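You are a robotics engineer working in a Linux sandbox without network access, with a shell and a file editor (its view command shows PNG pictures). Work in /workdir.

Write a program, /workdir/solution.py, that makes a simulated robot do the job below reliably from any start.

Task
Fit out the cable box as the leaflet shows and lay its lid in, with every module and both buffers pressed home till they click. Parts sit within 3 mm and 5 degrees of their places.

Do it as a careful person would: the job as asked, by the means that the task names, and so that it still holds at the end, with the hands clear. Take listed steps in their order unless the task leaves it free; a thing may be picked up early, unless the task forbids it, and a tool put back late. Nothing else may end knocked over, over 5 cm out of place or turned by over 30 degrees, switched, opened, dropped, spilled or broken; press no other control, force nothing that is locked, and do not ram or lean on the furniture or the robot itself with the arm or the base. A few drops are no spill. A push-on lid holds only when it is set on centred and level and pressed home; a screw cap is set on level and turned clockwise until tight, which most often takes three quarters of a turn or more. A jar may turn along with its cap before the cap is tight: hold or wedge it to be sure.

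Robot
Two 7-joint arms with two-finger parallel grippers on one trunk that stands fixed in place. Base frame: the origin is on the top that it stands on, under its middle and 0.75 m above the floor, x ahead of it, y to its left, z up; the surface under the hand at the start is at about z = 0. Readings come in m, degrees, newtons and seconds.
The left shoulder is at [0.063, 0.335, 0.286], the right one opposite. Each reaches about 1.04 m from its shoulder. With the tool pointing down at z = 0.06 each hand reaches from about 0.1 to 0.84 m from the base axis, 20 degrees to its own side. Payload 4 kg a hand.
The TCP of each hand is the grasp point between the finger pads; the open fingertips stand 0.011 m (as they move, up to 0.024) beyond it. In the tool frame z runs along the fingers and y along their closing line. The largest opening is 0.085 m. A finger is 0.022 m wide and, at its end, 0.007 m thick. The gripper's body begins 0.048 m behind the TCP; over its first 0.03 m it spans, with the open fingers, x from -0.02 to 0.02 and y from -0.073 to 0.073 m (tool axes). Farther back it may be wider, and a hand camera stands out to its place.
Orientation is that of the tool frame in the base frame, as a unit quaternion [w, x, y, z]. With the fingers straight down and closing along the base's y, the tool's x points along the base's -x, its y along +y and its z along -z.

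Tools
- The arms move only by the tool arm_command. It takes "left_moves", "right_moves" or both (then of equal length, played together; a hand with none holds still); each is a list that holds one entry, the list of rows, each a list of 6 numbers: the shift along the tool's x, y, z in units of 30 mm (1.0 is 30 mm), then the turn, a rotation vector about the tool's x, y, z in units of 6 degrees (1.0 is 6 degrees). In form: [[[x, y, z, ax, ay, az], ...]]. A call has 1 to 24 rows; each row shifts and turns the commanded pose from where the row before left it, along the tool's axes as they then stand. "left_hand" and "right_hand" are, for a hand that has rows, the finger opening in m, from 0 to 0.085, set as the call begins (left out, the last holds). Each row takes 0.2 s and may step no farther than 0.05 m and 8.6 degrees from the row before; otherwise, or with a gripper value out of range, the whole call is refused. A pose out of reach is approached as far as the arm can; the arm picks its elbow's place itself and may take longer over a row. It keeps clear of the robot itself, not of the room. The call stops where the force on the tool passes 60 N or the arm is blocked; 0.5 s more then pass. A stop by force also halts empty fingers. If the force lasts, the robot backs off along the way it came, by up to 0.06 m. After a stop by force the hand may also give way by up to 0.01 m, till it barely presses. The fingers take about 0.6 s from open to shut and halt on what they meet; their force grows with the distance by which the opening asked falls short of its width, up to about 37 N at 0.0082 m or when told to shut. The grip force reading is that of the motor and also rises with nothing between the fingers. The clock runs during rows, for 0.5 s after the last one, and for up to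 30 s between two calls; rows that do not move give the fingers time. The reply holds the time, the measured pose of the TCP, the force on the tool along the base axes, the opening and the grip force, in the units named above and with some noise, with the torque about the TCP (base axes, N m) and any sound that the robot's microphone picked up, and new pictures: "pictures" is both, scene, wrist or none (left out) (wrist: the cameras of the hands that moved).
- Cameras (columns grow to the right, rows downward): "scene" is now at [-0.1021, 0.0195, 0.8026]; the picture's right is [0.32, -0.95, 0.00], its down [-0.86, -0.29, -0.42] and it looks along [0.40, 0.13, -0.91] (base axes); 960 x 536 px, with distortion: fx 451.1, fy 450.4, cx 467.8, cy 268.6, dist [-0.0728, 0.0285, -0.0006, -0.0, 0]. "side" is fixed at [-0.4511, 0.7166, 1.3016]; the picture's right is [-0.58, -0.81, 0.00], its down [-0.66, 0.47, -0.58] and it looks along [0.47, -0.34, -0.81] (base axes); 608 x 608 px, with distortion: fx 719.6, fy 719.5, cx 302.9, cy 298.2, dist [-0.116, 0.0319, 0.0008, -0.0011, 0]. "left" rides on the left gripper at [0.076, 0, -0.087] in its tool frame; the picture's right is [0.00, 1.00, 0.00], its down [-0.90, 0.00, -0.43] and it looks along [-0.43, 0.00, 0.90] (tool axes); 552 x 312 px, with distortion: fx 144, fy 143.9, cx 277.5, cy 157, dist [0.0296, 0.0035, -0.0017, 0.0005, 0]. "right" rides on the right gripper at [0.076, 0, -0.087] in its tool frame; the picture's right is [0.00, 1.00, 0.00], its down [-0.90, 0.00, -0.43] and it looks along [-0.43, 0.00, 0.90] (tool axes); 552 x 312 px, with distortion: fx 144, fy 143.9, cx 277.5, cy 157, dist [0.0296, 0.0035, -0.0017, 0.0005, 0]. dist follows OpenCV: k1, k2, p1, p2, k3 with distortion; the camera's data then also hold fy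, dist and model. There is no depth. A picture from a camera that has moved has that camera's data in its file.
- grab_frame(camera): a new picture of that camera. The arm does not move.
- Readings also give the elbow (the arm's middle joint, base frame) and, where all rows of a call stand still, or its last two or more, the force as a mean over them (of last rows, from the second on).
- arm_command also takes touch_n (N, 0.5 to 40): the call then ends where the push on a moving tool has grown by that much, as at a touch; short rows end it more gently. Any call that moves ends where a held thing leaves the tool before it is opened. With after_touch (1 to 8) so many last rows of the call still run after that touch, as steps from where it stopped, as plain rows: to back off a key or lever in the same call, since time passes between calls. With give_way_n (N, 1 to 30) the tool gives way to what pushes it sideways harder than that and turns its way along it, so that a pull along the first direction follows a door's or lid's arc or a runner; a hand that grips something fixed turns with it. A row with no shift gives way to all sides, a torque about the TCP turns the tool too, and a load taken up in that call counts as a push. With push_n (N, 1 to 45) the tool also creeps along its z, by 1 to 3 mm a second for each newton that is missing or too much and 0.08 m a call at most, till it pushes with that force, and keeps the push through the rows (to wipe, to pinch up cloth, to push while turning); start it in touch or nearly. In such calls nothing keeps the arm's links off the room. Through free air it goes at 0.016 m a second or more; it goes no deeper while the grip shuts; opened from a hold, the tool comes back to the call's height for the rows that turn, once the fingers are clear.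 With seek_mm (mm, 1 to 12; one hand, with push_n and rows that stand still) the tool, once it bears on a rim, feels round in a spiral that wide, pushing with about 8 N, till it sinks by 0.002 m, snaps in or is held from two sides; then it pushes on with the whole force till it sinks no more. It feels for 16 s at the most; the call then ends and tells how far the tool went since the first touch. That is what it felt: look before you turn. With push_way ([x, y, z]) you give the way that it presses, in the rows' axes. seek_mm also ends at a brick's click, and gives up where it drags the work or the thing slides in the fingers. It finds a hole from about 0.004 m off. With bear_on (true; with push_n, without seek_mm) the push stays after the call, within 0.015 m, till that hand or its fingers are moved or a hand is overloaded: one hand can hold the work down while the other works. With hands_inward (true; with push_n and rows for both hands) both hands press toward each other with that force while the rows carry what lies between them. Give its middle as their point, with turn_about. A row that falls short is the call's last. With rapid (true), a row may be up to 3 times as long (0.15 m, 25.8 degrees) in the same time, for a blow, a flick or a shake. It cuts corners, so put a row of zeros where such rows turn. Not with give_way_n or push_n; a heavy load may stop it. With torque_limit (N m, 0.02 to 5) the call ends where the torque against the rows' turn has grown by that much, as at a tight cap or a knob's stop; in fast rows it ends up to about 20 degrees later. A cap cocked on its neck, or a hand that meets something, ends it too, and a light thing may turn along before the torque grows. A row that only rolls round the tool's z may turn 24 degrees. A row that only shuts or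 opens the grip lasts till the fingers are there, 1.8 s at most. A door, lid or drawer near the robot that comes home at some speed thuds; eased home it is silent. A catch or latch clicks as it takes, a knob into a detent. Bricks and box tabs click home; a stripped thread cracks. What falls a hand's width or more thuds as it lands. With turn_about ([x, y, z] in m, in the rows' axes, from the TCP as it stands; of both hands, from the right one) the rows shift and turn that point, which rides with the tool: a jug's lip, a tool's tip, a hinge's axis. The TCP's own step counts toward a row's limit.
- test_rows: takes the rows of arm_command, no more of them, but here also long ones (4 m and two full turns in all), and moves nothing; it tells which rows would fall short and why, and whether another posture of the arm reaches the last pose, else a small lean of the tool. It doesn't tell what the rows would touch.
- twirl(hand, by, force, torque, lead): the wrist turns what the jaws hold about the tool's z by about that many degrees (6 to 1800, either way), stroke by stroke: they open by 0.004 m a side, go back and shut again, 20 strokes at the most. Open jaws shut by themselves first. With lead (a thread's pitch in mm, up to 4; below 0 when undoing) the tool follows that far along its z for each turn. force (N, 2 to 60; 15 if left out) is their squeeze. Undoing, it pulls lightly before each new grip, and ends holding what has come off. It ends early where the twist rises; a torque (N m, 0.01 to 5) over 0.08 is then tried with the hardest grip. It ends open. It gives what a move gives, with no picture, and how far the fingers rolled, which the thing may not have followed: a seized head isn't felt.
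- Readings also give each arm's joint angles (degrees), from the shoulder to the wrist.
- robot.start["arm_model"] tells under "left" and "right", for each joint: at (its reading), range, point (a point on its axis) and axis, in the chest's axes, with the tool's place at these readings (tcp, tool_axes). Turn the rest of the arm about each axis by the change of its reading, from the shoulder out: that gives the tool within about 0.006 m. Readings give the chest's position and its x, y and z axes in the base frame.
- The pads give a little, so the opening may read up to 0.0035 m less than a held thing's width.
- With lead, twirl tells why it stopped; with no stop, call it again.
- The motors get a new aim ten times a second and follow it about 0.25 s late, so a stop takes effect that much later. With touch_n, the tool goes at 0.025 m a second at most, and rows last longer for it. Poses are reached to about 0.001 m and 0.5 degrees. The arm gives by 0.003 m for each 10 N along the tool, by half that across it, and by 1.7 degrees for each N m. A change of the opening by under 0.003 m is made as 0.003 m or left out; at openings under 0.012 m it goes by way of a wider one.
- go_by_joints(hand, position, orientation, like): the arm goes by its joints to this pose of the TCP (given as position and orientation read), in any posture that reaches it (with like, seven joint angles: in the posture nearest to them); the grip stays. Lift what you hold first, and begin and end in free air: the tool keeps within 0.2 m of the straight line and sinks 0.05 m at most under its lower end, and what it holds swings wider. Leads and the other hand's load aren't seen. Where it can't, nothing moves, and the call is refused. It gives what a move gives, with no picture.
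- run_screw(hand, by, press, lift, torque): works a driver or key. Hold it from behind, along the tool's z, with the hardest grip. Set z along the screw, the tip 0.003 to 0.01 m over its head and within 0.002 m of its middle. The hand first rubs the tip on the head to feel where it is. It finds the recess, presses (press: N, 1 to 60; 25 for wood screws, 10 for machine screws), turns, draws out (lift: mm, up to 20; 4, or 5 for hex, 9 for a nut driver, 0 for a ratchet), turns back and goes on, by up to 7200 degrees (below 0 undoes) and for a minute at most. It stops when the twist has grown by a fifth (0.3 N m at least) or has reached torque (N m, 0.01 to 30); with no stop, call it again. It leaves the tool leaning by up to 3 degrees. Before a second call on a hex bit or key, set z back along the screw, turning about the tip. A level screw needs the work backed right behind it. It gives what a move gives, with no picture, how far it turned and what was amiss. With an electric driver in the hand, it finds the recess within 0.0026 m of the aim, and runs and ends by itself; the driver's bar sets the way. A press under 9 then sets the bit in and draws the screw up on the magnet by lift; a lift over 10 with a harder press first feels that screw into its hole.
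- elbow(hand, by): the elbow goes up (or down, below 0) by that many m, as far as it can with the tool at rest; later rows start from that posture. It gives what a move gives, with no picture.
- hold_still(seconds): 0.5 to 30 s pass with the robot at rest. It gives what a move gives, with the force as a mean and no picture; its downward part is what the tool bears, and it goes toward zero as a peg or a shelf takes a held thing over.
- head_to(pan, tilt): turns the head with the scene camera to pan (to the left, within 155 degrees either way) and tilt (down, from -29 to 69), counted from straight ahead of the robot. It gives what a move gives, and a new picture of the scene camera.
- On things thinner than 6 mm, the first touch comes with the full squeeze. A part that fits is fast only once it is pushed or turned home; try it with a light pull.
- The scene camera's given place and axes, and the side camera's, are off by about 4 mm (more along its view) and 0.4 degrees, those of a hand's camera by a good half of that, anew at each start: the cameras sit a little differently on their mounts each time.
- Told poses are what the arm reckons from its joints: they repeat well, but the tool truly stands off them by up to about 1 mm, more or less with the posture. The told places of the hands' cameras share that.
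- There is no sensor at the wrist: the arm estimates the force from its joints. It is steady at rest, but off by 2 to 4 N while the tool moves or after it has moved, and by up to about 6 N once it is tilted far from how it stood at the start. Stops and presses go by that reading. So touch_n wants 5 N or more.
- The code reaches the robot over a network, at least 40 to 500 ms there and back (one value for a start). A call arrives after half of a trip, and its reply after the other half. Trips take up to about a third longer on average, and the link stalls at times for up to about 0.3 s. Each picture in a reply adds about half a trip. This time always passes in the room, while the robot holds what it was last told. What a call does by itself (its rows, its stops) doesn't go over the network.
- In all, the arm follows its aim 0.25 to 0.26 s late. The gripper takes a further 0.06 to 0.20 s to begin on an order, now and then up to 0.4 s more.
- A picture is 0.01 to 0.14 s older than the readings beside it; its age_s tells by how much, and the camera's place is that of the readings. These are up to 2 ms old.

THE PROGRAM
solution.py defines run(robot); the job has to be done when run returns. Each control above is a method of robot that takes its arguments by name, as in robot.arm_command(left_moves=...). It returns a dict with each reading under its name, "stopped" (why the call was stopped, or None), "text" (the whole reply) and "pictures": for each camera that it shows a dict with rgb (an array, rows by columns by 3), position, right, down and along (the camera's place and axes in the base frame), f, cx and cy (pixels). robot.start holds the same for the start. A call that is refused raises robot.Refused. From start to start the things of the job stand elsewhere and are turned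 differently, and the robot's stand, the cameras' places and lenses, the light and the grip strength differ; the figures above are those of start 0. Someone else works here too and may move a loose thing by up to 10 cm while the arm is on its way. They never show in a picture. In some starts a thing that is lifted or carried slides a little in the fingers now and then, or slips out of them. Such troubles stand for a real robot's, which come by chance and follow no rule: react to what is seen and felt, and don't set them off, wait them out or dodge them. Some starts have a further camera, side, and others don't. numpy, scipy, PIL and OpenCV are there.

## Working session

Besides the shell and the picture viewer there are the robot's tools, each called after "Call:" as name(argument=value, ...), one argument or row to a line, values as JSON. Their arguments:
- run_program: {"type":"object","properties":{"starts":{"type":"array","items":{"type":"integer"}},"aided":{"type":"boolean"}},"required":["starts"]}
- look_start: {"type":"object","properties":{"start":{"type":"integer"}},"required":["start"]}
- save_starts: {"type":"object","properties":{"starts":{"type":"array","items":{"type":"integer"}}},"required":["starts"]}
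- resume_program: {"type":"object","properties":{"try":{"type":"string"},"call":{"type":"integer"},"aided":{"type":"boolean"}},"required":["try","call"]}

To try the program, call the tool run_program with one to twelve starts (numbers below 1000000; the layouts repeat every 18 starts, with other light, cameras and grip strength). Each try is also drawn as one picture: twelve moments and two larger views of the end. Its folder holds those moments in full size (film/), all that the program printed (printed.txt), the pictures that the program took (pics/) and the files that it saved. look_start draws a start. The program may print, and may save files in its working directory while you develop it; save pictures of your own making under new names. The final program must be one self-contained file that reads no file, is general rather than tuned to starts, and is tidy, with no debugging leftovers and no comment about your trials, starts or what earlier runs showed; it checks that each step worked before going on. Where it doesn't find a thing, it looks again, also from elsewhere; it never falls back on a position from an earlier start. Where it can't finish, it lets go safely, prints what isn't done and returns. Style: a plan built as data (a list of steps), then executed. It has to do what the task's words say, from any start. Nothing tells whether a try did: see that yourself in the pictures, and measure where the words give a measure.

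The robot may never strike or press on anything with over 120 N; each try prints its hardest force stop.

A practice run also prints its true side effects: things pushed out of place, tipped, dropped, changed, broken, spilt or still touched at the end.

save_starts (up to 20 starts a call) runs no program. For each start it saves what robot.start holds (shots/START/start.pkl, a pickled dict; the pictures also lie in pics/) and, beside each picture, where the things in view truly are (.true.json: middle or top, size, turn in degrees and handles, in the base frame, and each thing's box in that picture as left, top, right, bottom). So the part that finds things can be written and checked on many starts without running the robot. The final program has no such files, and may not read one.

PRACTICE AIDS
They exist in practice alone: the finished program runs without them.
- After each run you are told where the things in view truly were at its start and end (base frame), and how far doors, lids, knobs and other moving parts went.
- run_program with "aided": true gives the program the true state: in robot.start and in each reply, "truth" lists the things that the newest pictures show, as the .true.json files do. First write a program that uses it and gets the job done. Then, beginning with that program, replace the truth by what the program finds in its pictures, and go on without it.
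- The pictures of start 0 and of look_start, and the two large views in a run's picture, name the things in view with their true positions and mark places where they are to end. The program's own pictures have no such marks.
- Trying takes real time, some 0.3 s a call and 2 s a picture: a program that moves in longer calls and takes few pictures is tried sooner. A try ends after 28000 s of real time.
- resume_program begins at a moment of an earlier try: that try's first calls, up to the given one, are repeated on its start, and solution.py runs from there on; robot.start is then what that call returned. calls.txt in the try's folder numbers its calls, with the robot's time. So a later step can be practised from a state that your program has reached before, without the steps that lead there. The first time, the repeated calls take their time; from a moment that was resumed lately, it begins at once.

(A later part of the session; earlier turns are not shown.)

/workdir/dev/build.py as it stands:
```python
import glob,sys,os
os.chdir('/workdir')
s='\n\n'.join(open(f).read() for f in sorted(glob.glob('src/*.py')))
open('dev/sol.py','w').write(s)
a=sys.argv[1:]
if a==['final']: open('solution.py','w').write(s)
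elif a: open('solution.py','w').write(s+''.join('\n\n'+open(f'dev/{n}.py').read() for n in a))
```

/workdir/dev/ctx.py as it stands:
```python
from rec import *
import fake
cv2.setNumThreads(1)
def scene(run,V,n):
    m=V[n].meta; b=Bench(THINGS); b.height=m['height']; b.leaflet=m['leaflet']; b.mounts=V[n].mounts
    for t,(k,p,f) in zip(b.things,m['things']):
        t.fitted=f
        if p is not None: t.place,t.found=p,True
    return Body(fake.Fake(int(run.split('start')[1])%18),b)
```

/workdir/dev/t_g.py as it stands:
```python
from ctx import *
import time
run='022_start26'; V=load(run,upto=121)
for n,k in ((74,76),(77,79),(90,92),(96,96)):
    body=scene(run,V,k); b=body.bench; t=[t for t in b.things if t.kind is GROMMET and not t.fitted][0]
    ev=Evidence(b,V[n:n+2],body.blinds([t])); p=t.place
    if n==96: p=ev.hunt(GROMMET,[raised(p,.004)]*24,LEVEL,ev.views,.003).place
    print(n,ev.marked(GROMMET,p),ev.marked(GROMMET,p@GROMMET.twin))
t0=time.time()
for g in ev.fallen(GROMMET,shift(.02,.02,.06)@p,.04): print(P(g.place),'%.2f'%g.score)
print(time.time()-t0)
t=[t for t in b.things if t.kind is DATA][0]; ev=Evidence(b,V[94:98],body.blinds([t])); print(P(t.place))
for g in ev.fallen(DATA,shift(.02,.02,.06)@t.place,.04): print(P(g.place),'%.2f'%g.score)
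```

```bash
cd /workdir; cat src/62* src/64* 
```

```text
# ---------------------------------------------------------------- finding things in views

OVERLAP = 8 * MM


def tinted(colour, tints):
    """From 0 to 1, how well tints, the logarithms of colours over the table's, go with a colour's name."""
    red, green, blue = np.moveaxis(tints, -1, 0)
    if colour == "red":
        return ramp(red - green, 0.35, 0.6)
    if colour == "blue":
        return ramp(blue - red, 0.35, 0.6)
    if colour == "wood":
        return ramp(red - blue, 0.2, 0.35) * ramp(red - green, 0.55, 0.4)
    plain = ramp(np.abs(red - blue), 0.45, 0.3)
    return plain * (ramp(green, -0.4, -0.85) if colour == "black" else ramp(green, -0.95, -0.6))


def standing_out(values, reach):
    """By how much each cell of a map exceeds its surroundings, where it is not part of a line or a border."""
    sides = [ndimage.shift(values, spoke[:2] * reach, order=0, mode="nearest") for spoke in spokes(24)]
    return values - np.minimum(sides[:12], sides[12:]).max(0)


def buffer_shades(axes, points, sight):
    """How bright a buffer and its shadow look, for many ways of its axis, along sights past points round its middle."""
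    axes = axes[:, None].astype("f")
    offsets = points.astype("f") + axes * 9 * MM
    rise, along = axes @ sight.astype("f") + 1e-6, np.einsum("nij,nij->ni", offsets, axes)
    across, run = offsets - along[..., None] * axes, sight.astype("f") - rise[..., None] * axes
    pace = (run ** 2).sum(2) + 1e-6
    passing = -np.einsum("nij,nij->ni", across, run) / pace
    miss = np.einsum("nij,nij->ni", across, across) - passing ** 2 * pace
    offsets -= axes * 12 * MM
    ground = offsets - sight.astype("f") * (offsets[..., 2:] + 6 * MM) / np.float32(sight[2])
    shades = 1 - 0.4 * np.minimum((7.5 * MM) ** 2 / np.einsum("nij,nij->ni", ground, ground), 1)
    nearest = np.full(shades.shape, np.inf, "f")
    for radius, (low, high) in BUFFER_DRUMS:
        chord = np.sqrt(np.maximum((radius * MM) ** 2 - miss, 0) / pace)
        middle, span = ((low + high) / 2 * MM - along) / rise, (high - low) / 2 * MM / np.abs(rise)
        enter = np.maximum(passing - chord, middle - span)
        hit = enter < np.minimum(np.minimum(passing + chord, middle + span), nearest)
        upward = np.where(enter > middle - span, (across[..., 2] + enter * run[..., 2]) / (radius * MM),
                          -np.sign(rise) * axes[..., 2])
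        shades, nearest = np.where(hit, 0.75 + 0.4 * np.clip(upward, -1, 1), shades), np.where(hit, enter, nearest)
    return np.log(shades)


def strewn(shape, place, scatter, blinds, table):
    """Random poses in which a shape that drops from about a place first meets something other than the table."""
    random, count, middle = np.random.default_rng(0), int(scatter / MM * 1500), carry(place, shape.middle)
    seeds = np.tile(place, (count, 1, 1))
    if len(shape.rests) > 1:
        seeds[:, :3, :3] = spins((0, 0, 1), random.uniform(0, 2 * np.pi, count)) @ random.choice(shape.rests, count)[:, :3, :3]
    tumbles = random.normal(0, 0.25, (count, 3)) * random.choice((0.1, 1), (count, 1))
    seeds[:, :3, :3] = Rotation.from_rotvec(tumbles).as_matrix() @ seeds[:, :3, :3]
    seeds[:, :3, 3] = random.normal(middle, scatter, (count, 3)) - seeds[:, :3, :3] @ shape.middle
    chart, sky = Chart(pose(middle), (-0.3, 0.3), (-0.3, 0.3), 2 * MM), middle + (0, 0, 99)
    relief = sky[2] - (sky[2] - table) * np.minimum(blinds.reach(sky, chart.points(table) - sky), 1)
    points = shape.sketch[0][:80].astype("f") @ seeds[:, :3, :3].transpose(0, 2, 1).astype("f") + seeds[:, None, :3, 3].astype("f")
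    columns, rows = np.clip((points[..., :2] - middle[:2] + 0.3) / chart.cell + 0.5, 0, len(relief) - 1).astype(int).T
    lifts = (relief[rows, columns].T - points[..., 2]).max(1)
    seeds[:, 2, 3] += lifts
    return seeds[(lifts + points[..., 2].min(1) > table + 1.5 * MM) & (seeds[:, 2, 3] < table + 0.12)]


class Evidence:
    """Views, with what is known to stand in them, against which many poses of a part are scored at once."""

    def __init__(self, bench, views, blinds):
        self.bench, self.blinds, self.depths, self.tints = bench, blinds, {}, {}
        table = bench.chart(0.015, 0.03).points(bench.height)
        for view in views:
            self.depths[view] = np.minimum(view.robot_depths, view.depths(blinds) + 2 * MM)
            bare = table[view.sees(table, self.depths[view])]
            if len(bare) > 5:
                shades = view.shades()
                self.tints[view] = shades - np.percentile(sample(shades, view.pixels(bare)), 60, axis=0).astype("f")
        self.views = list(self.tints)

    def nearest(self, point, count):
        """The views that show a point most finely."""
        points = point + CORNERS * 8 * MM
        shares = {view: view.sees(points, self.depths[view]).mean() for view in self.views}
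        return sorted((view for view in self.views if shares[view] >= 0.5),
                      key=lambda view: view.grain(point) / shares[view])[:count]

    def laid(self, chart, height, read):
        """The mean over the views of what `read` makes of their tints, laid on a chart at a height over the table."""
        points, total, weight = chart.points(self.bench.height + height), 0, 0.3
        for view in self.views:
            pixels = view.pixels(points)
            seen = view.sees(points, self.depths[view], pixels)
            if seen.any():
                share = seen * np.minimum(2.5 * MM / view.grain(points), 1) ** 2
                total, weight = total + share * read(sample(self.tints[view], pixels), seen), weight + share
        return total / weight + np.zeros(points.shape[:2])

    def faint(self, kind, place):
        """Whether this is a buffer on the pale table, where its edges hardly show."""
        return kind is BUFFER and abs(kind.shape.solids.bottoms(place) - self.bench.height) < MM

    def likeness(self, places, view):
        """How well a view agrees with the shades of a buffer on the table, in each of many poses."""
        def detail(patches):
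            return (patches - ndimage.gaussian_filter(patches, 2, axes=(1, 2))).reshape(len(patches), -1)

        middles = places[:, :3, 3] + places[:, :3, :3] @ BUFFER.shape.middle
        middles, rows = np.unique(middles.round(5), axis=0, return_inverse=True)
        axes, columns = np.unique(places[:, :3, 2].round(3), axis=0, return_inverse=True)
        sight, steps = unit(middles.mean(0) - view.eye), np.arange(-14, 15) * MM
        side = unit(np.cross(sight, view.place[:3, 1]))
        patch = steps[:, None, None] * side + steps[:, None] * np.cross(sight, side)
        points, whole = middles[:, None, None] + patch, np.exp(-(np.hypot(steps[:, None], steps) / (13 * MM)) ** 4)
        pixels = view.pixels(points)
        windows = (whole * view.sees(points, self.depths[view] + 4 * MM, pixels)).reshape(len(middles), -1)
        seen = sample(self.tints[view], pixels, cv2.INTER_CUBIC).mean(3)
        seen = unit(windows * detail(np.maximum(seen, np.median(seen) - 0.6)))
        drawn = buffer_shades(axes, patch.reshape(-1, 3), sight).reshape(-1, *whole.shape)
        drawn = detail(ndimage.gaussian_filter(drawn, view.grain(middles[0]) / MM, axes=(1, 2))).T
        matches = (seen * windows) @ drawn / np.sqrt(windows ** 2 @ drawn ** 2 + 1e-9)
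        return matches[rows, columns] * ramp(windows.sum(1) / whole.sum(), 0, 0.7)[rows]

    def scores(self, kind, places, views, tolerance):
        """From 0 to 1, how well the views bear out each pose, by edges within a tolerance and by colour."""
        if self.faint(kind, places[0]):
            return np.maximum(np.mean([self.likeness(places, view) for view in views], 0), 0) ** 1.5
        edges, sights, showing = kind.shape.sketch
        usable = np.flatnonzero(showing.mean(0) > 0.02)[:36 if tolerance > 3 * MM else 180]
        axes, origins = places[:, :3, :3].transpose(0, 2, 1), places[:, None, :3, 3]
        points, ways = edges[usable, 0] @ axes + origins, edges[usable, 1] @ axes * MM
        skin = (0.75 * edges[:20, 0] + 0.25 * kind.shape.middle) @ axes + origins
        total = 0
        for view in views:
            grain = view.grain(origins[0, 0])
            blur = max(tolerance / grain - 0.5, 0.1)
            field = cv2.GaussianBlur(view.ridges, (0, 0), blur) * np.float32(np.hypot(1, blur))
            eyes = ((view.eye - origins) @ places[:, :3, :3])[:, 0] - kind.shape.middle
            pixels = view.pixels(points)
            along = as_complex(view.pixels(points + ways) - pixels)
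            lengths = np.abs(along) * showing[(eyes @ sights.T).argmax(1)][:, usable]
            shown = lengths * view.sees(points, self.depths[view] + 4 * MM, pixels)
            match = (as_complex(sample(field, pixels)) * along.conj() / (along + 1e-6)).real
            score = (shown * np.clip(match, -0.3, 1)).sum(1) / (0.7 * shown.sum(1) + 0.3 * lengths.sum(1) + 1e-6)
            if kind.colour:
                pixels = view.pixels(skin)
                seen = view.sees(skin, self.depths[view], pixels)
                agreeing = (seen * tinted(kind.colour, sample(self.tints[view], pixels))).sum(1) / (seen.sum(1) + 0.5)
                score = score * (0.2 + 0.8 * agreeing ** 2)
            total = total + score
        return total / len(views)

    def marked(self, kind, place):
        """How well the views show the marks that tell a part's pose from its twin."""
        if kind is GROMMET:
            points, total = carry(place, kind.marks), 0
            for view in self.views:
                hidden = kind.shape.solids.hide(within(place, view.eye), kind.marks) | ~view.sees(points, self.depths[view])
                pale, dark = sample(self.tints[view], view.pixels(points)).mean(2).T
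                total += np.clip(pale - dark - 0.1, -0.2, 0.2) @ ~hidden.any(1)
            return total
        sightings = [Sighting(shape, place, view, self.blinds) for view in self.views
                     for shape in (kind.shape, Shape(kind.shape.solids, kind.marks))]
        measures = [sighting.measure(place, 2) for sighting in sightings if len(sighting.edges) > 3]
        return sum(np.mean(clear * np.exp(-(misses / 0.7) ** 2)) for _, _, misses, _, clear in measures)

    def hunt(self, kind, seeds, freedom, views, tolerance):
        """Narrow many rough poses down to the one that fits best."""
        random = np.random.default_rng(0)
        shape, places = kind.shape, np.array(seeds)
        free = np.abs(freedom).sum(1) > 0
        while True:
            scores = self.scores(kind, places, views, tolerance)
            places = places[np.argsort(-scores)[:8 * free.sum()]]
            if tolerance < min(MM, shape.radius / 30):
                break
            tolerance *= 0.65 if free.sum() < 6 else 0.8
            copies = np.repeat(places, 4 * free.sum(), 0)
            changes = random.normal(size=(len(copies), 6)) * free * tolerance
            middles = copies[:, :3, :3] @ shape.middle + copies[:, :3, 3] + changes[:, :3]
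            copies[:, :3, :3] = Rotation.from_rotvec(changes[:, 3:] / shape.radius).as_matrix() @ copies[:, :3, :3]
            copies[:, :3, 3] = middles - copies[:, :3, :3] @ shape.middle
            places = np.concatenate([places, copies])
        guess = (Guess(shape, places[0], freedom, self.blinds, scores.max()) if self.faint(kind, places[0])
                 else fit(shape, places[0], views, freedom, self.blinds, FINE))
        if self.blinds.gaps(carry(guess.place, shape.edges[:, 0])).min() > -min(OVERLAP, shape.radius / 3):
            guess.score = np.sqrt(max(self.scores(kind, guess.place[None], views, MM)[0], 0) * guess.support)
        return guess

    def resting(self, kind, spot):
        """The best pose, if any view shows the spot, of a small part that lies about there on whichever face."""
        views = self.nearest(spot, 3)
        if not views:
            return []
        step, reach = kind.shape.radius / 4.5, 6 if kind is BUFFER else 2
        seeds = np.array([pose((spot[0] + x * step, spot[1] + y * step, self.bench.height)) @ turn(z=yaw)
                          for x, y in itertools.product(range(-reach, reach + 1), repeat=2) for yaw in range(0, 360, 15)])
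        guesses = [self.hunt(kind, seeds @ rest, LEVEL, views, 0.6 * step) for rest in kind.shape.rests]
        return [max(guesses, key=lambda guess: guess.score)]

    def fallen(self, kind, place, scatter):
        """The best poses, each at another spot, of a part that has dropped from about a place onto other things."""
        shape, middle = kind.shape, carry(place, kind.shape.middle)
        seeds = strewn(shape, place, scatter, self.blinds, self.bench.height)
        views = self.nearest(np.append(middle[:2], self.bench.height + 0.06), 4)
        if not views or not len(seeds):
            return []
        tolerance, guesses = np.clip(shape.radius / 8, 3.1 * MM, 9 * MM), []
        scores = np.concatenate([self.scores(kind, some, views, tolerance) for some in np.array_split(seeds, 1 + len(seeds) // 5000)])
        middles = seeds[:, :3, :3] @ shape.middle + seeds[:, :3, 3]
        while len(guesses) < 5 and scores.max() > 0:
            near = np.linalg.norm(middles - middles[scores.argmax()], axis=1) < 3.5 * tolerance
            guesses.append(self.hunt(kind, seeds[near], FREE, views, tolerance))
            scores[near] = 0
        return guesses

    def spots(self, kind):
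        """Places on the table where a small part of this kind may lie, the likeliest first."""
        def cue(tints, seen):
            if kind.colour != "white":
                return tinted(kind.colour, tints)
            grey = tints.mean(2)
            if kind is BUFFER:
                return ramp(ndimage.white_tophat(grey, 7), 0.04, 0.3)
            return ramp(ndimage.morphological_gradient(grey, 5), 0.08, 0.35)

        chart, size = self.bench.chart(3 * MM, 0.01), kind.shape.radius / (3 * MM)
        height = carry(kind.shape.rests[0], kind.shape.middle)[2] * 1.3
        points = chart.points(self.bench.height + height)
        cues = self.laid(chart, height, cue) * (self.blinds.gaps(points - (0, 0, height / 2)) > height / 2 + 2 * MM)
        blobs = standing_out(cv2.GaussianBlur(cues, (0, 0), size / 4), 1.2 * size + 3)
        peaks = (blobs == ndimage.maximum_filter(blobs, int(2 * size) + 3)) & (blobs > 0.08)
        return points[peaks][np.argsort(-blobs[peaks])]

    def large(self, kind, freedom, height=0.0):
        """The best level pose of the box, the frame or the lid at a height over the table."""
        chart, edges = self.bench.chart(4 * MM), kind.shape.edges
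        edges = edges[(np.abs(edges[:, 1, 2]) < 0.5) & kind.shape.showing(np.array([0, 0, 9]), edges)]
        levels = np.round(edges[:, 0, 2] / 0.02)
        layers, vacant = [], self.blinds.gaps(chart.points(self.bench.height + 10 * MM)) > 7.5 * MM
        for level in np.unique(levels):
            points, ways, _ = edges[levels == level].transpose(1, 0, 2)
            field = self.laid(chart, height + points[:, 2].mean(), lambda tints, seen: as_complex(ridges(tints, seen)))
            layers.append((ndimage.gaussian_filter(field * vacant, 0.7), points, as_complex(ways) ** 2))
        found = [raised(place, self.bench.height + height) for place in chart.sweep(layers, 2, 3)]
        reverse = next(place for place in found if place[:3, 0] @ found[0][:3, 0] < -0.98)
        guesses = []
        for place in (found[0], found[0] @ turn(z=180), reverse):
            points = carry(place, edges[:, 0])
            views = sorted(self.views, key=lambda view: -view.sees(points).mean() / view.grain(place[:3, 3]))
            guesses.append(self.hunt(kind, [place] * 40, freedom, views[:5], 6 * MM))
        return max(guesses, key=lambda guess: guess.support)
# ---------------------------------------------------------------- keeping track of things

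SURE, LIKELY = 0.46, 0.38
BORNE_OUT = 0.4


class Scout:
    """Finds the things and keeps their places up to date."""

    def __init__(self, body):
        self.body, self.bench, self.views = body, body.bench, []

    def take_stock(self):
        body, bench = self.body, self.bench
        self.find_table()
        self.views = body.overview()
        self.views += survey(body, self.views)
        for thing in bench.things:
            if thing.kind is BOX:
                guess = Evidence(bench, self.views, body.blinds()).large(BOX, play((10, 10, 10), (0, 0, 10)))
                self.note(thing, guess)
            else:
                self.find(thing, self.views)
            if not thing.kind.colour:
                self.calibrate(3 * MM)

    def find_table(self):
        """Find the leaflet, which tells where the wall and the table's edges are, and park the arms."""
        body, bench = self.body, self.bench
        views = body.views(body.reading)
        bench.leaflet = find_leaflet(views)
        for arm, angle in itertools.product(body.arms, (90, -90, -90, 90)):
            if bench.leaflet is None:
                arm.glide(arm.tool @ turn(z=angle))
                views.append(arm.look())
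                bench.leaflet = find_leaflet(views)
        if bench.leaflet is None:
            raise Trouble("the leaflet is not to be seen")
        for arm in sorted(body.arms, key=lambda arm: abs(arm.tool[1, 3])):
            arm.park()

    def calibrate(self, lift=0.0):
        """Fit the cameras' mounts and all things together; with lift also the table's height."""
        bench, things = self.bench, self.bench.known()
        guesses = [Guess(thing.shape, thing.place, LEVEL, self.body.blinds([thing])) for thing in things]
        for thing, guess in zip(things, adjust(guesses, self.views, WIDE, bench.mounts, lift)):
            thing.place = guess.place
        bench.height = bench.the(BOX).place[2, 3]
        board = raised(bench.leaflet, bench.height - bench.leaflet[2, 3]) @ LEAFLET_BOARD
        sheet = fit(LEAFLET_SHEET, board, self.views, LEVEL, bench.solids(), (8, 8) + WIDE)
        if sheet.support > BORNE_OUT:
            bench.leaflet = sheet.place @ inverse(LEAFLET_BOARD)

    def find(self, thing, views, last=None):
        """Search views for a thing that lies on the table, or on whatever is under its last place. Tells whether it did."""
        bench, kind = self.bench, thing.kind
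        evidence, guesses = Evidence(bench, views, self.body.blinds(bench.company(thing))), []
        if not kind.colour:
            guesses.append(evidence.large(kind, LEVEL, thing.place[2, 3] - bench.height if thing.fitted else 0.0))
            if self.note(thing, guesses[0], guesses[0].support > (0.35 if last is None else 0.7)):
                return True
        for spot in evidence.spots(kind)[:24] if kind.colour else ():
            guesses += evidence.resting(kind, spot)
            if kind is not BUFFER and guesses and guesses[-1].score > SURE + 0.04:
                return self.note(thing, guesses[-1])
        if last is not None and not thing.fitted:
            guesses += evidence.fallen(kind, last, 40 * MM)
        return any(self.examine(thing, rough.place, SURE) for rough in sorted(guesses, key=lambda guess: -guess.score)[:4])

    def locate(self, thing):
        """Look closely at a thing. Where it is not, search for it, nearby at first and then all over the table."""
        body, bench, last = self.body, self.bench, thing.place
        if thing.found and self.examine(thing, last, LIKELY):
            return
        below = np.append(thing.middle[:2], bench.height + 0.05)
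        for around in (below, None, None):
            bench.lose(thing)
            views = close_views(body, below, 0.06, body.blinds(), 3) + survey(body, around=around) + body.overview()
            if bench.host.found:
                self.refit(bench.host, views)
            if self.find(thing, views, last) and self.examine(thing, thing.place, LIKELY):
                return
        raise Trouble(f"the {thing.kind.name} is not to be found")

    def examine(self, thing, place, enough):
        """Look closely at a place where a thing may be. Tells whether it is there or just beside."""
        bench, kind, shape, middle = self.bench, thing.kind, thing.shape, carry(place, thing.shape.middle)
        views = close_views(self.body, middle, shape.radius, self.body.blinds(bench.company(thing)))
        aloft = bench.aloft(shape, place) and not thing.fitted
        if aloft:
            self.refit(bench.host, views)
        evidence = Evidence(bench, views, self.body.blinds(bench.company(thing)))
        if not evidence.views:
            return False
        guesses = [evidence.hunt(kind, [place] * 24, freedom, evidence.views, 3 * MM) for freedom in (LEVEL, FREE)[:1 + aloft]]
        if aloft and (guesses[0].score < LIKELY or not thing.found):
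            guesses += evidence.fallen(kind, place, 6 * MM)
        elif not aloft and kind.colour and (guesses[0].score < SURE + 0.1 or kind is BUFFER):
            guesses += evidence.resting(kind, middle)
        guess = max(guesses, key=lambda guess: guess.score - 0.05 * (guess.play is FREE))
        if kind.twin is not None:
            guess.place = max(guess.place, guess.place @ kind.twin, key=lambda place: evidence.marked(kind, place))
        return self.note(thing, guess, guess.score > enough)

    def refit(self, thing, views):
        """Note a level thing's place as these views show it. Gives False where they show that it is not there."""
        blinds = self.body.blinds([thing])
        evidence = Evidence(self.bench, views, blinds)
        if evidence.faint(thing.kind, thing.place):
            views = evidence.nearest(thing.middle, 2)
            guess = views and evidence.hunt(BUFFER, [thing.place] * 24, LEVEL, views, 1.5 * MM)
            return not views or self.note(thing, guess, guess.score > LIKELY)
        guess = max((fit(thing.shape, thing.place, views, freedom, blinds, reaches)
                     for freedom, reaches in ((STEADY, FINE), (LEVEL, WIDE))),
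                    key=lambda guess: guess.support + 0.03 * (guess.play is STEADY))
        return guess.shown < 15 or self.note(thing, guess, guess.support > BORNE_OUT)

    def study_hold(self, arm, views):
        """Note how the held thing sits in the fingers, which may have let it slide down."""
        shape, blinds = arm.held.shape, self.body.blinds(self.bench.company(arm.held))
        place, lean = arm.tool @ inverse(arm.grasp.tool), 0.15 if arm.held.kind.colour else 2
        firm = fit(shape, place, views, play((0.3, 0.7, 0.2), (lean, lean, 0.5), arm.tool), blinds, (3,) + FINE)
        sliding = play((0.2, 0.2, 4), (0, 0, 0)) + play((0, 0, 0), (lean, lean, 0.5), arm.tool)
        slid = max((fit(shape, raised(place, -drop * MM), views, sliding, blinds, WIDE[3:]) for drop in (3, 6, 9, 12)),
                   key=lambda guess: guess.support)
        guess = slid if slid.support > firm.support + 0.08 else firm
        if self.note(arm.held, guess, guess.support > 0.3):
            arm.hold = inverse(arm.tool) @ guess.place

    def note(self, thing, guess, good=True):
        if good:
            self.bench.move(thing, guess.place)
        return good
```

```bash
cd /workdir; cat src/70* src/75* src/80* 
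```

```text
# ---------------------------------------------------------------- choosing grasps

LEAD = 60 * MM
MOUTH = 6 * MM
STEEPEST = 63


@dataclass(eq=False)
class Approach:
    """How an arm comes to a part at a place: from its hover along the lead to the mouth, and from there straight down."""
    arm: Arm
    grasp: Grasp
    like: np.ndarray
    stroke: np.ndarray
    opening: float
    posture: np.ndarray
    cost: float

    def poses(self, place):
        """The tool at the hover, at the mouth and on the part, for a part that lies about as planned."""
        tool = place @ self.like @ self.grasp.tool
        return [pose(stop[:3, 3] - self.stroke[-1, :3, 3]) @ tool for stop in self.stroke[::2]]


def approaches(arms, thing, place, grasps, entry=0.0, laden=True):
    """The best approach for each arm and grasp that can get at a thing in a place, and take it along if laden."""
    options = [(grasp, like, place @ like @ grasp.tool) for grasp in grasps for like in thing.shape.likes]
    options = [option for option in options if -option[2][2, 2] > np.cos(np.radians(STEEPEST))]
    found = []
    for width in {grasp.width for grasp, _, _ in options}:
        shut = hand_solids(width)
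        clear = [(grasp, like, tool) for grasp, like, tool in options
                 if grasp.width == width and shut.bottoms(tool) > arms[0].body.bench.height + 0.3 * MM]
        found += [approach for arm in arms if clear for approach in weighed(arm, thing, place, clear, entry, laden)]
    return {(approach.arm, approach.grasp): approach for approach in sorted(found, key=lambda approach: -approach.cost)}


def weighed(arm, thing, place, options, entry, laden):
    """The approaches that an arm can make for grasps of one width, with their costs."""
    picks, strokes = [], []
    for grasp, like, tool in options:
        mouth = raised(tool, entry + MOUTH)
        for way in [np.array([0, 0, 1])] + [-tool[:3, 2]] * bool(tool[2, 2] > -0.9):
            picks.append((grasp, like))
            strokes.append([pose(way * LEAD) @ mouth, pose(way * LEAD / 2) @ mouth, mouth, raised(tool, entry / 2), tool])
    strokes, clearance = np.array(strokes), arm.clearance(without=thing)
    postures, costs = clearance.postures(strokes[:, ::2])
    costs += 4 * (1 + strokes[:, -1, 2, 2]) + [0.5 * grasp.cost + arm.misgivings(stroke[-1])
                                                for (grasp, _), stroke in zip(picks, strokes)]
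    usable = np.flatnonzero(np.isfinite(costs))
    if laden:
        lifted = np.tile(place, (len(usable), 2, 1, 1))
        lifted[..., :3, 3] += strokes[usable, :2, :3, 3] - strokes[usable, -1:, :3, 3]
        tight = min(3 * MM, thing.shape.solids.gaps_to(clearance.room, place) - MM)
        usable = usable[(thing.shape.solids.gaps_to(clearance.room, lifted) > (2 * MM, tight)).all(1)]
    room = clearance.room + thing.shape.solids.moved(place)
    for rank, spare in enumerate(picks[0][0].spares):
        opening = picks[0][0].width + spare * MM
        gaps = hand_solids(opening).gaps_to(room, strokes[usable], 8 * MM).min(1)
        for index, gap in zip(usable, gaps):
            if gap > 1.2 * MM:
                yield Approach(arm, *picks[index], strokes[index], opening, postures[index],
                               costs[index] + 0.1 * rank + 1.5 * ramp(gap, 7 * MM, MM) ** 2)
        usable = usable[(gaps < 5 * MM) & (gaps > -6 * MM)]


def free_spots(body, thing):
    """Points of the table with room round them; those that both arms reach well come first."""
    bench = body.bench
    points = bench.chart(0.02, 0.1).points(bench.height).reshape(-1, 3)
    room = body.blinds(bench.company(thing)).gaps(points + (0, 0, 15 * MM)) - thing.shape.radius
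    strain = np.max([np.abs(np.linalg.norm((points - arm.chain.shoulder)[:, :2], axis=1) - 0.47) for arm in body.arms], 0)
    spots = []
    for index in np.argsort(np.maximum(strain, 0.15) - np.minimum(room, 0.12)):
        if room[index] > 25 * MM and all(np.linalg.norm(points[index] - spot) > 0.09 for spot in spots):
            spots.append(points[index])
    return spots


def stopovers(thing, spot):
    """Poses in which a part can be laid down at a spot, to be taken up again in another way."""
    rests = thing.shape.rests
    righted = abs(thing.place[2, 2] - rests[0][2, 2]) < 0.3
    return [pose(spot) @ turn(z=yaw) @ rest for rest in (rests[:1] if righted else rests[:-1])
            for yaw in range(0, 180 if rest[2, 2] > 0.9 and len(thing.shape.likes) > 1 else 360, 45)]


def best_pair(takes, gives):
    """The cheapest two approaches, one of each kind, that share arm and grasp, with their cost."""
    return min(((takes[key].cost + gives[key].cost + 2, takes[key], gives[key]) for key in takes if key in gives),
               key=lambda entry: entry[0], default=(np.inf, None, None))


def next_move(body, thing, seat, entry):
    """The first leg of the best way to bring a thing to its seat: how to take it, how to give it and where."""
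    def ways(place, height=0.0):
        return approaches(body.arms, thing, place, thing.shape.grasps, height)

    places = [thing.place, seat]
    stands = [ways(thing.place, entry * (apart(thing.place, seat) < entry + MOUTH)), ways(seat, entry)]
    if not all(stands):
        raise Trouble(f"no hand can get at {'the seat of ' * bool(stands[0])}the {thing.kind.name}")
    for tried, spot in enumerate(free_spots(body, thing)[:14] + [None]):
        costs = np.array([[best_pair(takes, gives)[0] for gives in stands] for takes in stands])
        if thing.kind.colour and body.bench.aloft(thing.shape, thing.place):
            costs[0, 1] = costs[1, 0] = np.inf
        lengths, onward = dijkstra(costs, indices=1, return_predecessors=True)
        if spot is None or lengths[0] < 5.5 + 1.5 * tried:
            break
        places += stopovers(thing, spot)
        stands += [ways(place) for place in places[len(stands):]]
    if np.isinf(lengths[0]):
        raise Trouble(f"there is no way to bring the {thing.kind.name} to its seat")
    return *best_pair(stands[0], stands[onward[0]])[1:], places[onward[0]]


def box_shift(body, steps):
    """How to take the box and where to shift it so that the hands get at the seats; (None, None) if it is to stay."""
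    bench, box = body.bench, body.bench.the(BOX)
    start, room = box.place, body.blinds(bench.company(box))

    def handy(step, place):
        bench.move(box, place)
        ways = approaches(body.arms, Thing(step.kind), place @ step.seat, step.kind.shape.grasps, step.entry)
        bench.move(box, start)
        return any(way.cost < 3.2 for way in ways.values())

    def ways(place):
        return approaches(body.arms, box, place, box.shape.grasps, 30 * MM, laden=False)

    awkward = [step for step in steps if not handy(step, start)]
    places = np.array([start @ pose(spoke * length) @ turn(z=yaw)
                       for yaw in (0, 12, -12, 24, -24) for length in (0.044, 0.025) for spoke in spokes(12)])
    ways_there = np.array([between(start, place, apart(start, place) / 3.5, 90) for place in places])
    corners = np.array([within(bench.leaflet, carry(place, box.shape.corners))[:, :2] for place in places])
    clear = ((box.shape.solids.gaps_to(room, ways_there) > np.array([1, 2, 4, 12]) * MM).all(1)
             & (corners > (TABLE_X[0], TABLE_Y[0])).all((1, 2)) & (corners[..., 0] < TABLE_X[1]).all(1))
    for place in places[clear] if awkward else ():
        if all(handy(step, place) for step in awkward + steps):
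            cost, take, _ = best_pair(ways(start), ways(place))
            if np.isfinite(cost):
                return take, place
    return None, None
# ---------------------------------------------------------------- handling the parts

ATTEMPTS = 10
GENTLY, FORCES = (12,), (25, 40, FORCE_STOP)


@dataclass(eq=False)
class Step:
    """Fit a part to its seat in the box. It meets the box `entry` over the seat and has found its opening once it is
    below `catch`. Where there is a flat `ledge` so far behind the opening, the part's height is first felt on it."""
    words: str
    kind: Kind
    seat: np.ndarray
    entry: float
    catch: float
    clicks: bool = False
    ledge: float = 0.0


class Fitter:
    """Carries out steps, and checks each before it goes on."""

    def __init__(self, body):
        self.body, self.bench, self.scout = body, body.bench, Scout(body)
        self.box = self.bench.the(BOX)

    def prepare(self):
        """Find all things, and the table's height by touch."""
        self.scout.take_stock()
        probe = Thing(BUFFER)
        for spot in free_spots(self.body, probe)[:5]:
            probe.place = pose(spot)
            with suppress(Trouble):
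                with self.fingertips_over(probe) as arm:
                    self.bench.level(self.feel_table(arm))
                self.scout.calibrate()
                return
        raise Trouble("the table's height could not be felt")

    def seat(self, step):
        return self.box.place @ step.seat

    def make_room(self, steps):
        """Shift the box a little if the hands cannot get at all these steps' seats where it stands."""
        for _ in range(3):
            take, place = box_shift(self.body, steps)
            if not take:
                return
            with trying("shift the box"), self.coming_by(take) as arm:
                self.grip(arm, take, self.box)
                try:
                    tool = take.poses(place)[-1]
                    arm.glide(raised(arm.tool, 4 * MM), 2 * MM)
                    arm.glide(raised(tool, 4 * MM), 4 * MM, touch_n=20)
                    arm.glide(raised(arm.tool, -4 * MM), 2 * MM)
                finally:
                    arm.release(take.opening)
            self.scout.locate(self.box)

    def regroup(self):
        """After trouble, find the box again if it is lost and lay down what a hand still holds."""
        if not self.box.found:
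            self.scout.locate(self.bench.host)
        self.let_go()

    def carry_out(self, step):
        """Look at the part and do what it needs next, till it has clicked or sight and touch show it in its seat."""
        part = min((thing for thing in self.bench.things if thing.kind is step.kind and not thing.fitted),
                   key=lambda thing: (not thing.found, apart(thing.place, self.seat(step))))
        clicks, presses, felt, seated = self.body.clicks, 0, np.inf, False
        for _ in range(ATTEMPTS):
            with trying(step.words):
                self.regroup()
                self.scout.locate(part)
                aside, high, askew = misfit(part, self.seat(step))
                if felt < 2.3 * MM and aside < 3 * MM and abs(high) < 4 * MM and askew < 8 and presses >= 2 * step.clicks:
                    seated = True
                elif presses < 2 and aside < 3 * MM and abs(high) < step.catch + 2 * MM and askew < 20:
                    presses += 1
                    felt = self.press_on(part, step)
                else:
                    presses, felt = 0, np.inf
                    felt = self.bring(part, step)
            if seated or (step.clicks and self.body.clicks > clicks):
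                part.place, part.found, part.fitted = self.seat(step), self.box.found, True
                return
        raise Trouble(f"the {part.kind.name} is not in its seat")

    def press_on(self, part, step):
        """Press a part into its seat with the fingertips. Gives how high over it the part is then felt."""
        with self.fingertips_over(part) as arm:
            arm.feel(raised(arm.tool, -25 * MM))
            self.press_home(arm, self.body.clicks, FORCES if step.clicks else GENTLY)
            top = hand_solids(arm.opening).bottoms(arm.tool)
        felt = top - carry(self.seat(step), part.shape.corners)[:, 2].max()
        part.place = raised(self.seat(step), max(felt, 0))
        return felt

    def bring(self, part, step):
        """Take a part to its seat or, where no one grasp leads there, to a stopover on the table.
        Gives how high over its seat it was felt to stop."""
        seat = self.seat(step)
        take, give, place = next_move(self.body, part, seat, step.entry)
        with self.coming_by(take) as arm:
            self.grip(arm, take, part)
        if place is seat:
            return self.insert(give, step)
        self.lay_down(give, place)
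        return np.inf

    @contextmanager
    def coming_by(self, way):
        """Bring the arm to an approach's hover, and draw it back from wherever the work has ended."""
        arm = way.arm
        try:
            if not arm.held:
                arm.spread(way.opening)
            arm.travel(way.posture)
            if not arm.reaches(way.stroke[2::2]):
                raise Trouble(f"the {arm.name} arm would fall short")
            try:
                yield arm
            finally:
                hover, _, mouth, _, _ = way.stroke
                if arm.tool[2, 3] < mouth[2, 3]:
                    arm.glide(raised(arm.tool, mouth[2, 3] - arm.tool[2, 3]), 6 * MM)
                arm.glide(hover)
        except Trouble:
            arm.failures.append(way.stroke[-1])
            raise

    @contextmanager
    def fingertips_over(self, part):
        ways = approaches(self.body.arms, part, part.place, part.shape.presses, laden=False).values()
        if not ways:
            raise Trouble(f"no hand can press on the {part.kind.name}")
        way = min(ways, key=lambda way: way.cost + 0.3 * way.arm.parked)
        with self.coming_by(way) as arm:
            arm.feel(way.stroke[-1], 5 * MM)
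            yield arm

    def feel_table(self, arm):
        """Lower the fingertips onto the table and give its height."""
        hand = hand_solids(arm.opening)
        met = arm.feel(raised(arm.tool, self.bench.height - 12 * MM - hand.bottoms(arm.tool)))
        height = hand.bottoms(arm.tool)
        if not met or height > self.bench.height + 10 * MM:
            raise Trouble("the fingers did not come down on the table")
        return height

    def grip(self, arm, way, part):
        """From the hover, look at the part once more, come down round it and close the fingers."""
        name, width = part.kind.name, way.grasp.width
        if not self.scout.refit(part, [arm.look()]):
            raise Trouble(f"the {name} is not where it was")
        hover, mouth, tool = way.poses(part.place)
        arm.glide(hover)
        blocked = arm.feel(mouth, 5 * MM)
        if not blocked and hand_solids(width).bottoms(tool) < self.bench.height + 2.5 * MM:
            rise = self.feel_table(arm) - self.bench.height
            blocked = abs(rise) > 3 * MM or arm.glide(raised(tool, rise))
        elif not blocked:
            blocked = arm.feel(tool, 3 * MM)
        if blocked:
            raise Trouble(f"the fingers met something on their way round the {name}")
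        arm.spread(0)
        if abs(arm.opening - width) > min(4.5 * MM, width / 2):
            arm.spread(way.opening)
            raise Trouble(f"the fingers did not close on the {name} as they should")
        arm.held, arm.hold, arm.grasp = part, inverse(way.grasp.tool), way.grasp

    def lay_down(self, way, place):
        with self.coming_by(way) as arm:
            _, mouth, tool = way.poses(place)
            if arm.feel(mouth, 5 * MM) and apart(arm.tool, mouth) > 4 * MM:
                raise Trouble(f"something is in the way of the {arm.held.kind.name}")
            arm.feel(raised(tool, -6 * MM))
            self.bench.move(arm.held, place)
            arm.release(way.opening)

    def insert(self, way, step):
        with self.coming_by(way) as arm:
            if not any(self.enter(arm, way, step) for _ in range(3)):
                raise Trouble(f"the {step.kind.name} does not go in")
            part = arm.held
            arm.release(way.opening)
        _, felt, _ = misfit(part, self.seat(step))
        self.scout.refit(self.bench.host, [arm.look()])
        part.place = self.seat(step)
        return felt

    def enter(self, arm, way, step):
        """Line the held part up over its seat by sight and let it down by feel. Tells whether it went in."""
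        def goal(over, behind=0.0):
            return self.seat(step) @ shift(0, behind, over) @ way.like @ inverse(arm.hold)

        def height():
            return arm.tool[2, 3] - goal(0)[2, 3]

        for _ in range(2):
            views = [arm.look()] + ([] if step.kind.colour else self.body.overview())
            self.scout.study_hold(arm, views)
            if not self.scout.refit(self.bench.host, views):
                self.bench.lose(self.bench.host)
                raise Trouble("the box is not where it was")
            arm.feel(goal(step.entry + MOUTH), 5 * MM)
        if step.ledge:
            arm.feel(goal(step.entry + MOUTH, step.ledge), 3 * MM)
            if arm.feel(goal(0, step.ledge)):
                arm.hold = inverse(arm.tool) @ raised(arm.held.place, step.entry - height())
            arm.glide(raised(arm.tool, 3 * MM))
            arm.feel(goal(step.entry + 3 * MM), 3 * MM)
        arm.feel(goal(step.entry + 2 * MM))
        clicks = self.body.clicks
        for leeway in (0, 2.5 * MM, 2.5 * MM):
            if leeway:
                arm.seek()
            arm.feel(raised(arm.tool, -height() - 6 * MM))
            if step.clicks and height() < min(step.catch + leeway, step.entry - MM):
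                self.press_home(arm, clicks, FORCES[:2])
            if self.body.clicks > clicks or height() < 0.7 * step.catch:
                return True
        arm.glide(goal(step.entry + 2 * MOUTH))
        return False

    def press_home(self, arm, clicks, forces):
        """Press harder and harder till more than so many clicks have been heard."""
        for force in forces:
            arm.press(force)
            if self.body.clicks > clicks:
                break

    def let_go(self):
        """Lay down at a free spot whatever a hand holds."""
        for arm in self.body.arms:
            spots = free_spots(self.body, arm.held) if arm.held else []
            for spot in spots:
                ways = [(way, place) for place in stopovers(arm.held, spot)
                        for way in approaches([arm], arm.held, place, [arm.grasp]).values()] if arm.held else []
                if ways:
                    with suppress(Trouble):
                        self.lay_down(*min(ways, key=lambda entry: entry[0].cost))


@contextmanager
def trying(words):
    try:
        yield
    except Trouble as trouble:
        print(f"While trying to {words}: {trouble}.")


def misfit(part, seat):
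    """How far a part's middle lies beside and over its place in a seat, and by how much the part is turned."""
    x, y, z = within(seat, part.middle) - part.shape.middle
    turns = min((twist(seat @ like, part.place) for like in part.shape.likes), key=np.linalg.norm)
    return np.hypot(x, y), z, np.linalg.norm(turns[:2] if part.kind is BUFFER else turns)
# ---------------------------------------------------------------- the plan, as the leaflet has it

THINGS = (BOX, FRAME, LID, SWITCH, CHARGER, HOLDER, SOCKET, SOCKET, GROMMET, GROMMET, DATA, BUFFER, BUFFER)

PLAN = [
    Step("click the switch into bay 1", SWITCH, shift(-0.110, 0.012, 0.008), 16 * MM, 13 * MM, clicks=True),
    Step("click a socket into bay 2", SOCKET, shift(-0.055, 0.012, 0.008), 16 * MM, 13 * MM, clicks=True),
    Step("click a socket into bay 3", SOCKET, shift(0.0, 0.012, 0.008), 16 * MM, 13 * MM, clicks=True),
    Step("click the charger into bay 4", CHARGER, shift(0.055, 0.012, 0.008), 16 * MM, 13 * MM, clicks=True),
    Step("click the data module into bay 5", DATA, shift(0.110, 0.012, 0.008), 16 * MM, 13 * MM, clicks=True),
    Step("slide a grommet into the left notch", GROMMET, shift(-0.1585, 0.0, 0.028), 30 * MM, 9 * MM),
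    Step("slide a grommet into the right notch", GROMMET, shift(0.1585, 0.0, 0.028), 30 * MM, 9 * MM),
    Step("set the frame on the box", FRAME, shift(0.0, 0.0, 0.043), 15 * MM, 6 * MM),
    Step("click a buffer into the left hole", BUFFER, shift(-0.130, -0.035, 0.043), 5.7 * MM, 3.5 * MM, clicks=True, ledge=5.5 * MM),
    Step("click a buffer into the right hole", BUFFER, shift(0.130, -0.035, 0.043), 5.7 * MM, 3.5 * MM, clicks=True, ledge=5.5 * MM),
    Step("lay the lid into the frame", LID, shift(0.0, 0.010, 0.061), 4 * MM, 3.2 * MM),
]


def run(robot):
    fitter = Fitter(Body(robot, Bench(THINGS)))
    steps = list(PLAN)
    try:
        fitter.prepare()
        fitter.make_room(steps)
        while steps:
            fitter.carry_out(steps[0])
            print(f"Done: {steps.pop(0).words}.")
    except Trouble as trouble:
        print(f"Stopped: {trouble}.")
        for step in steps:
            print(f"Not done: {step.words}.")
    fitter.let_go()
    for arm in fitter.body.arms:
        with suppress(Trouble):
            arm.park()
```

```bash
cd /workdir/dev; python build.py; OMP_NUM_THREADS=1 python t_g.py 2>&1|cut -c1-200
```

```text
74 -2.5014985 -6.539324
77 -2.7988224 -9.807167
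90 -6.6464252 2.8105764
96 -5.9533157 -2.9931529
Traceback (most recent call last):
  File "/workdir/dev/t_g.py", line 10, in <module>
    for g in ev.fallen(GROMMET,shift(.02,.02,.06)@p,.04): print(P(g.place),'%.2f'%g.score)
             ~~~~~~~~~^^^^^^^^^^^^^^^^^^^^^^^^^^^^^^^^^^
  File "/workdir/dev/sol.py", line 1461, in fallen
    seeds = strewn(shape, place, scatter, self.blinds, self.bench.height)
  File "/workdir/dev/sol.py", line 1317, in strewn
    points = shape.sketch[0][:80].astype("f") @ seeds[:, :3, :3].transpose(0, 2, 1).astype("f") + seeds[:, None, :3, 3].astype("f")
             ~~~~~~~~~~~~~~~~~~~~~~~~~~~~~~~~~^~~~~~~~~~~~~~~~~~~~~~~~~~~~~~~~~~~~~~~~~~~~~~~~~
ValueError: operands could not be broadcast together with remapped shapes [original->remapped]: (80,3,3)->(80,newaxis,newaxis) (60000,3,3)->(60000,newaxis,newaxis)  and requested shape (3,3)
```

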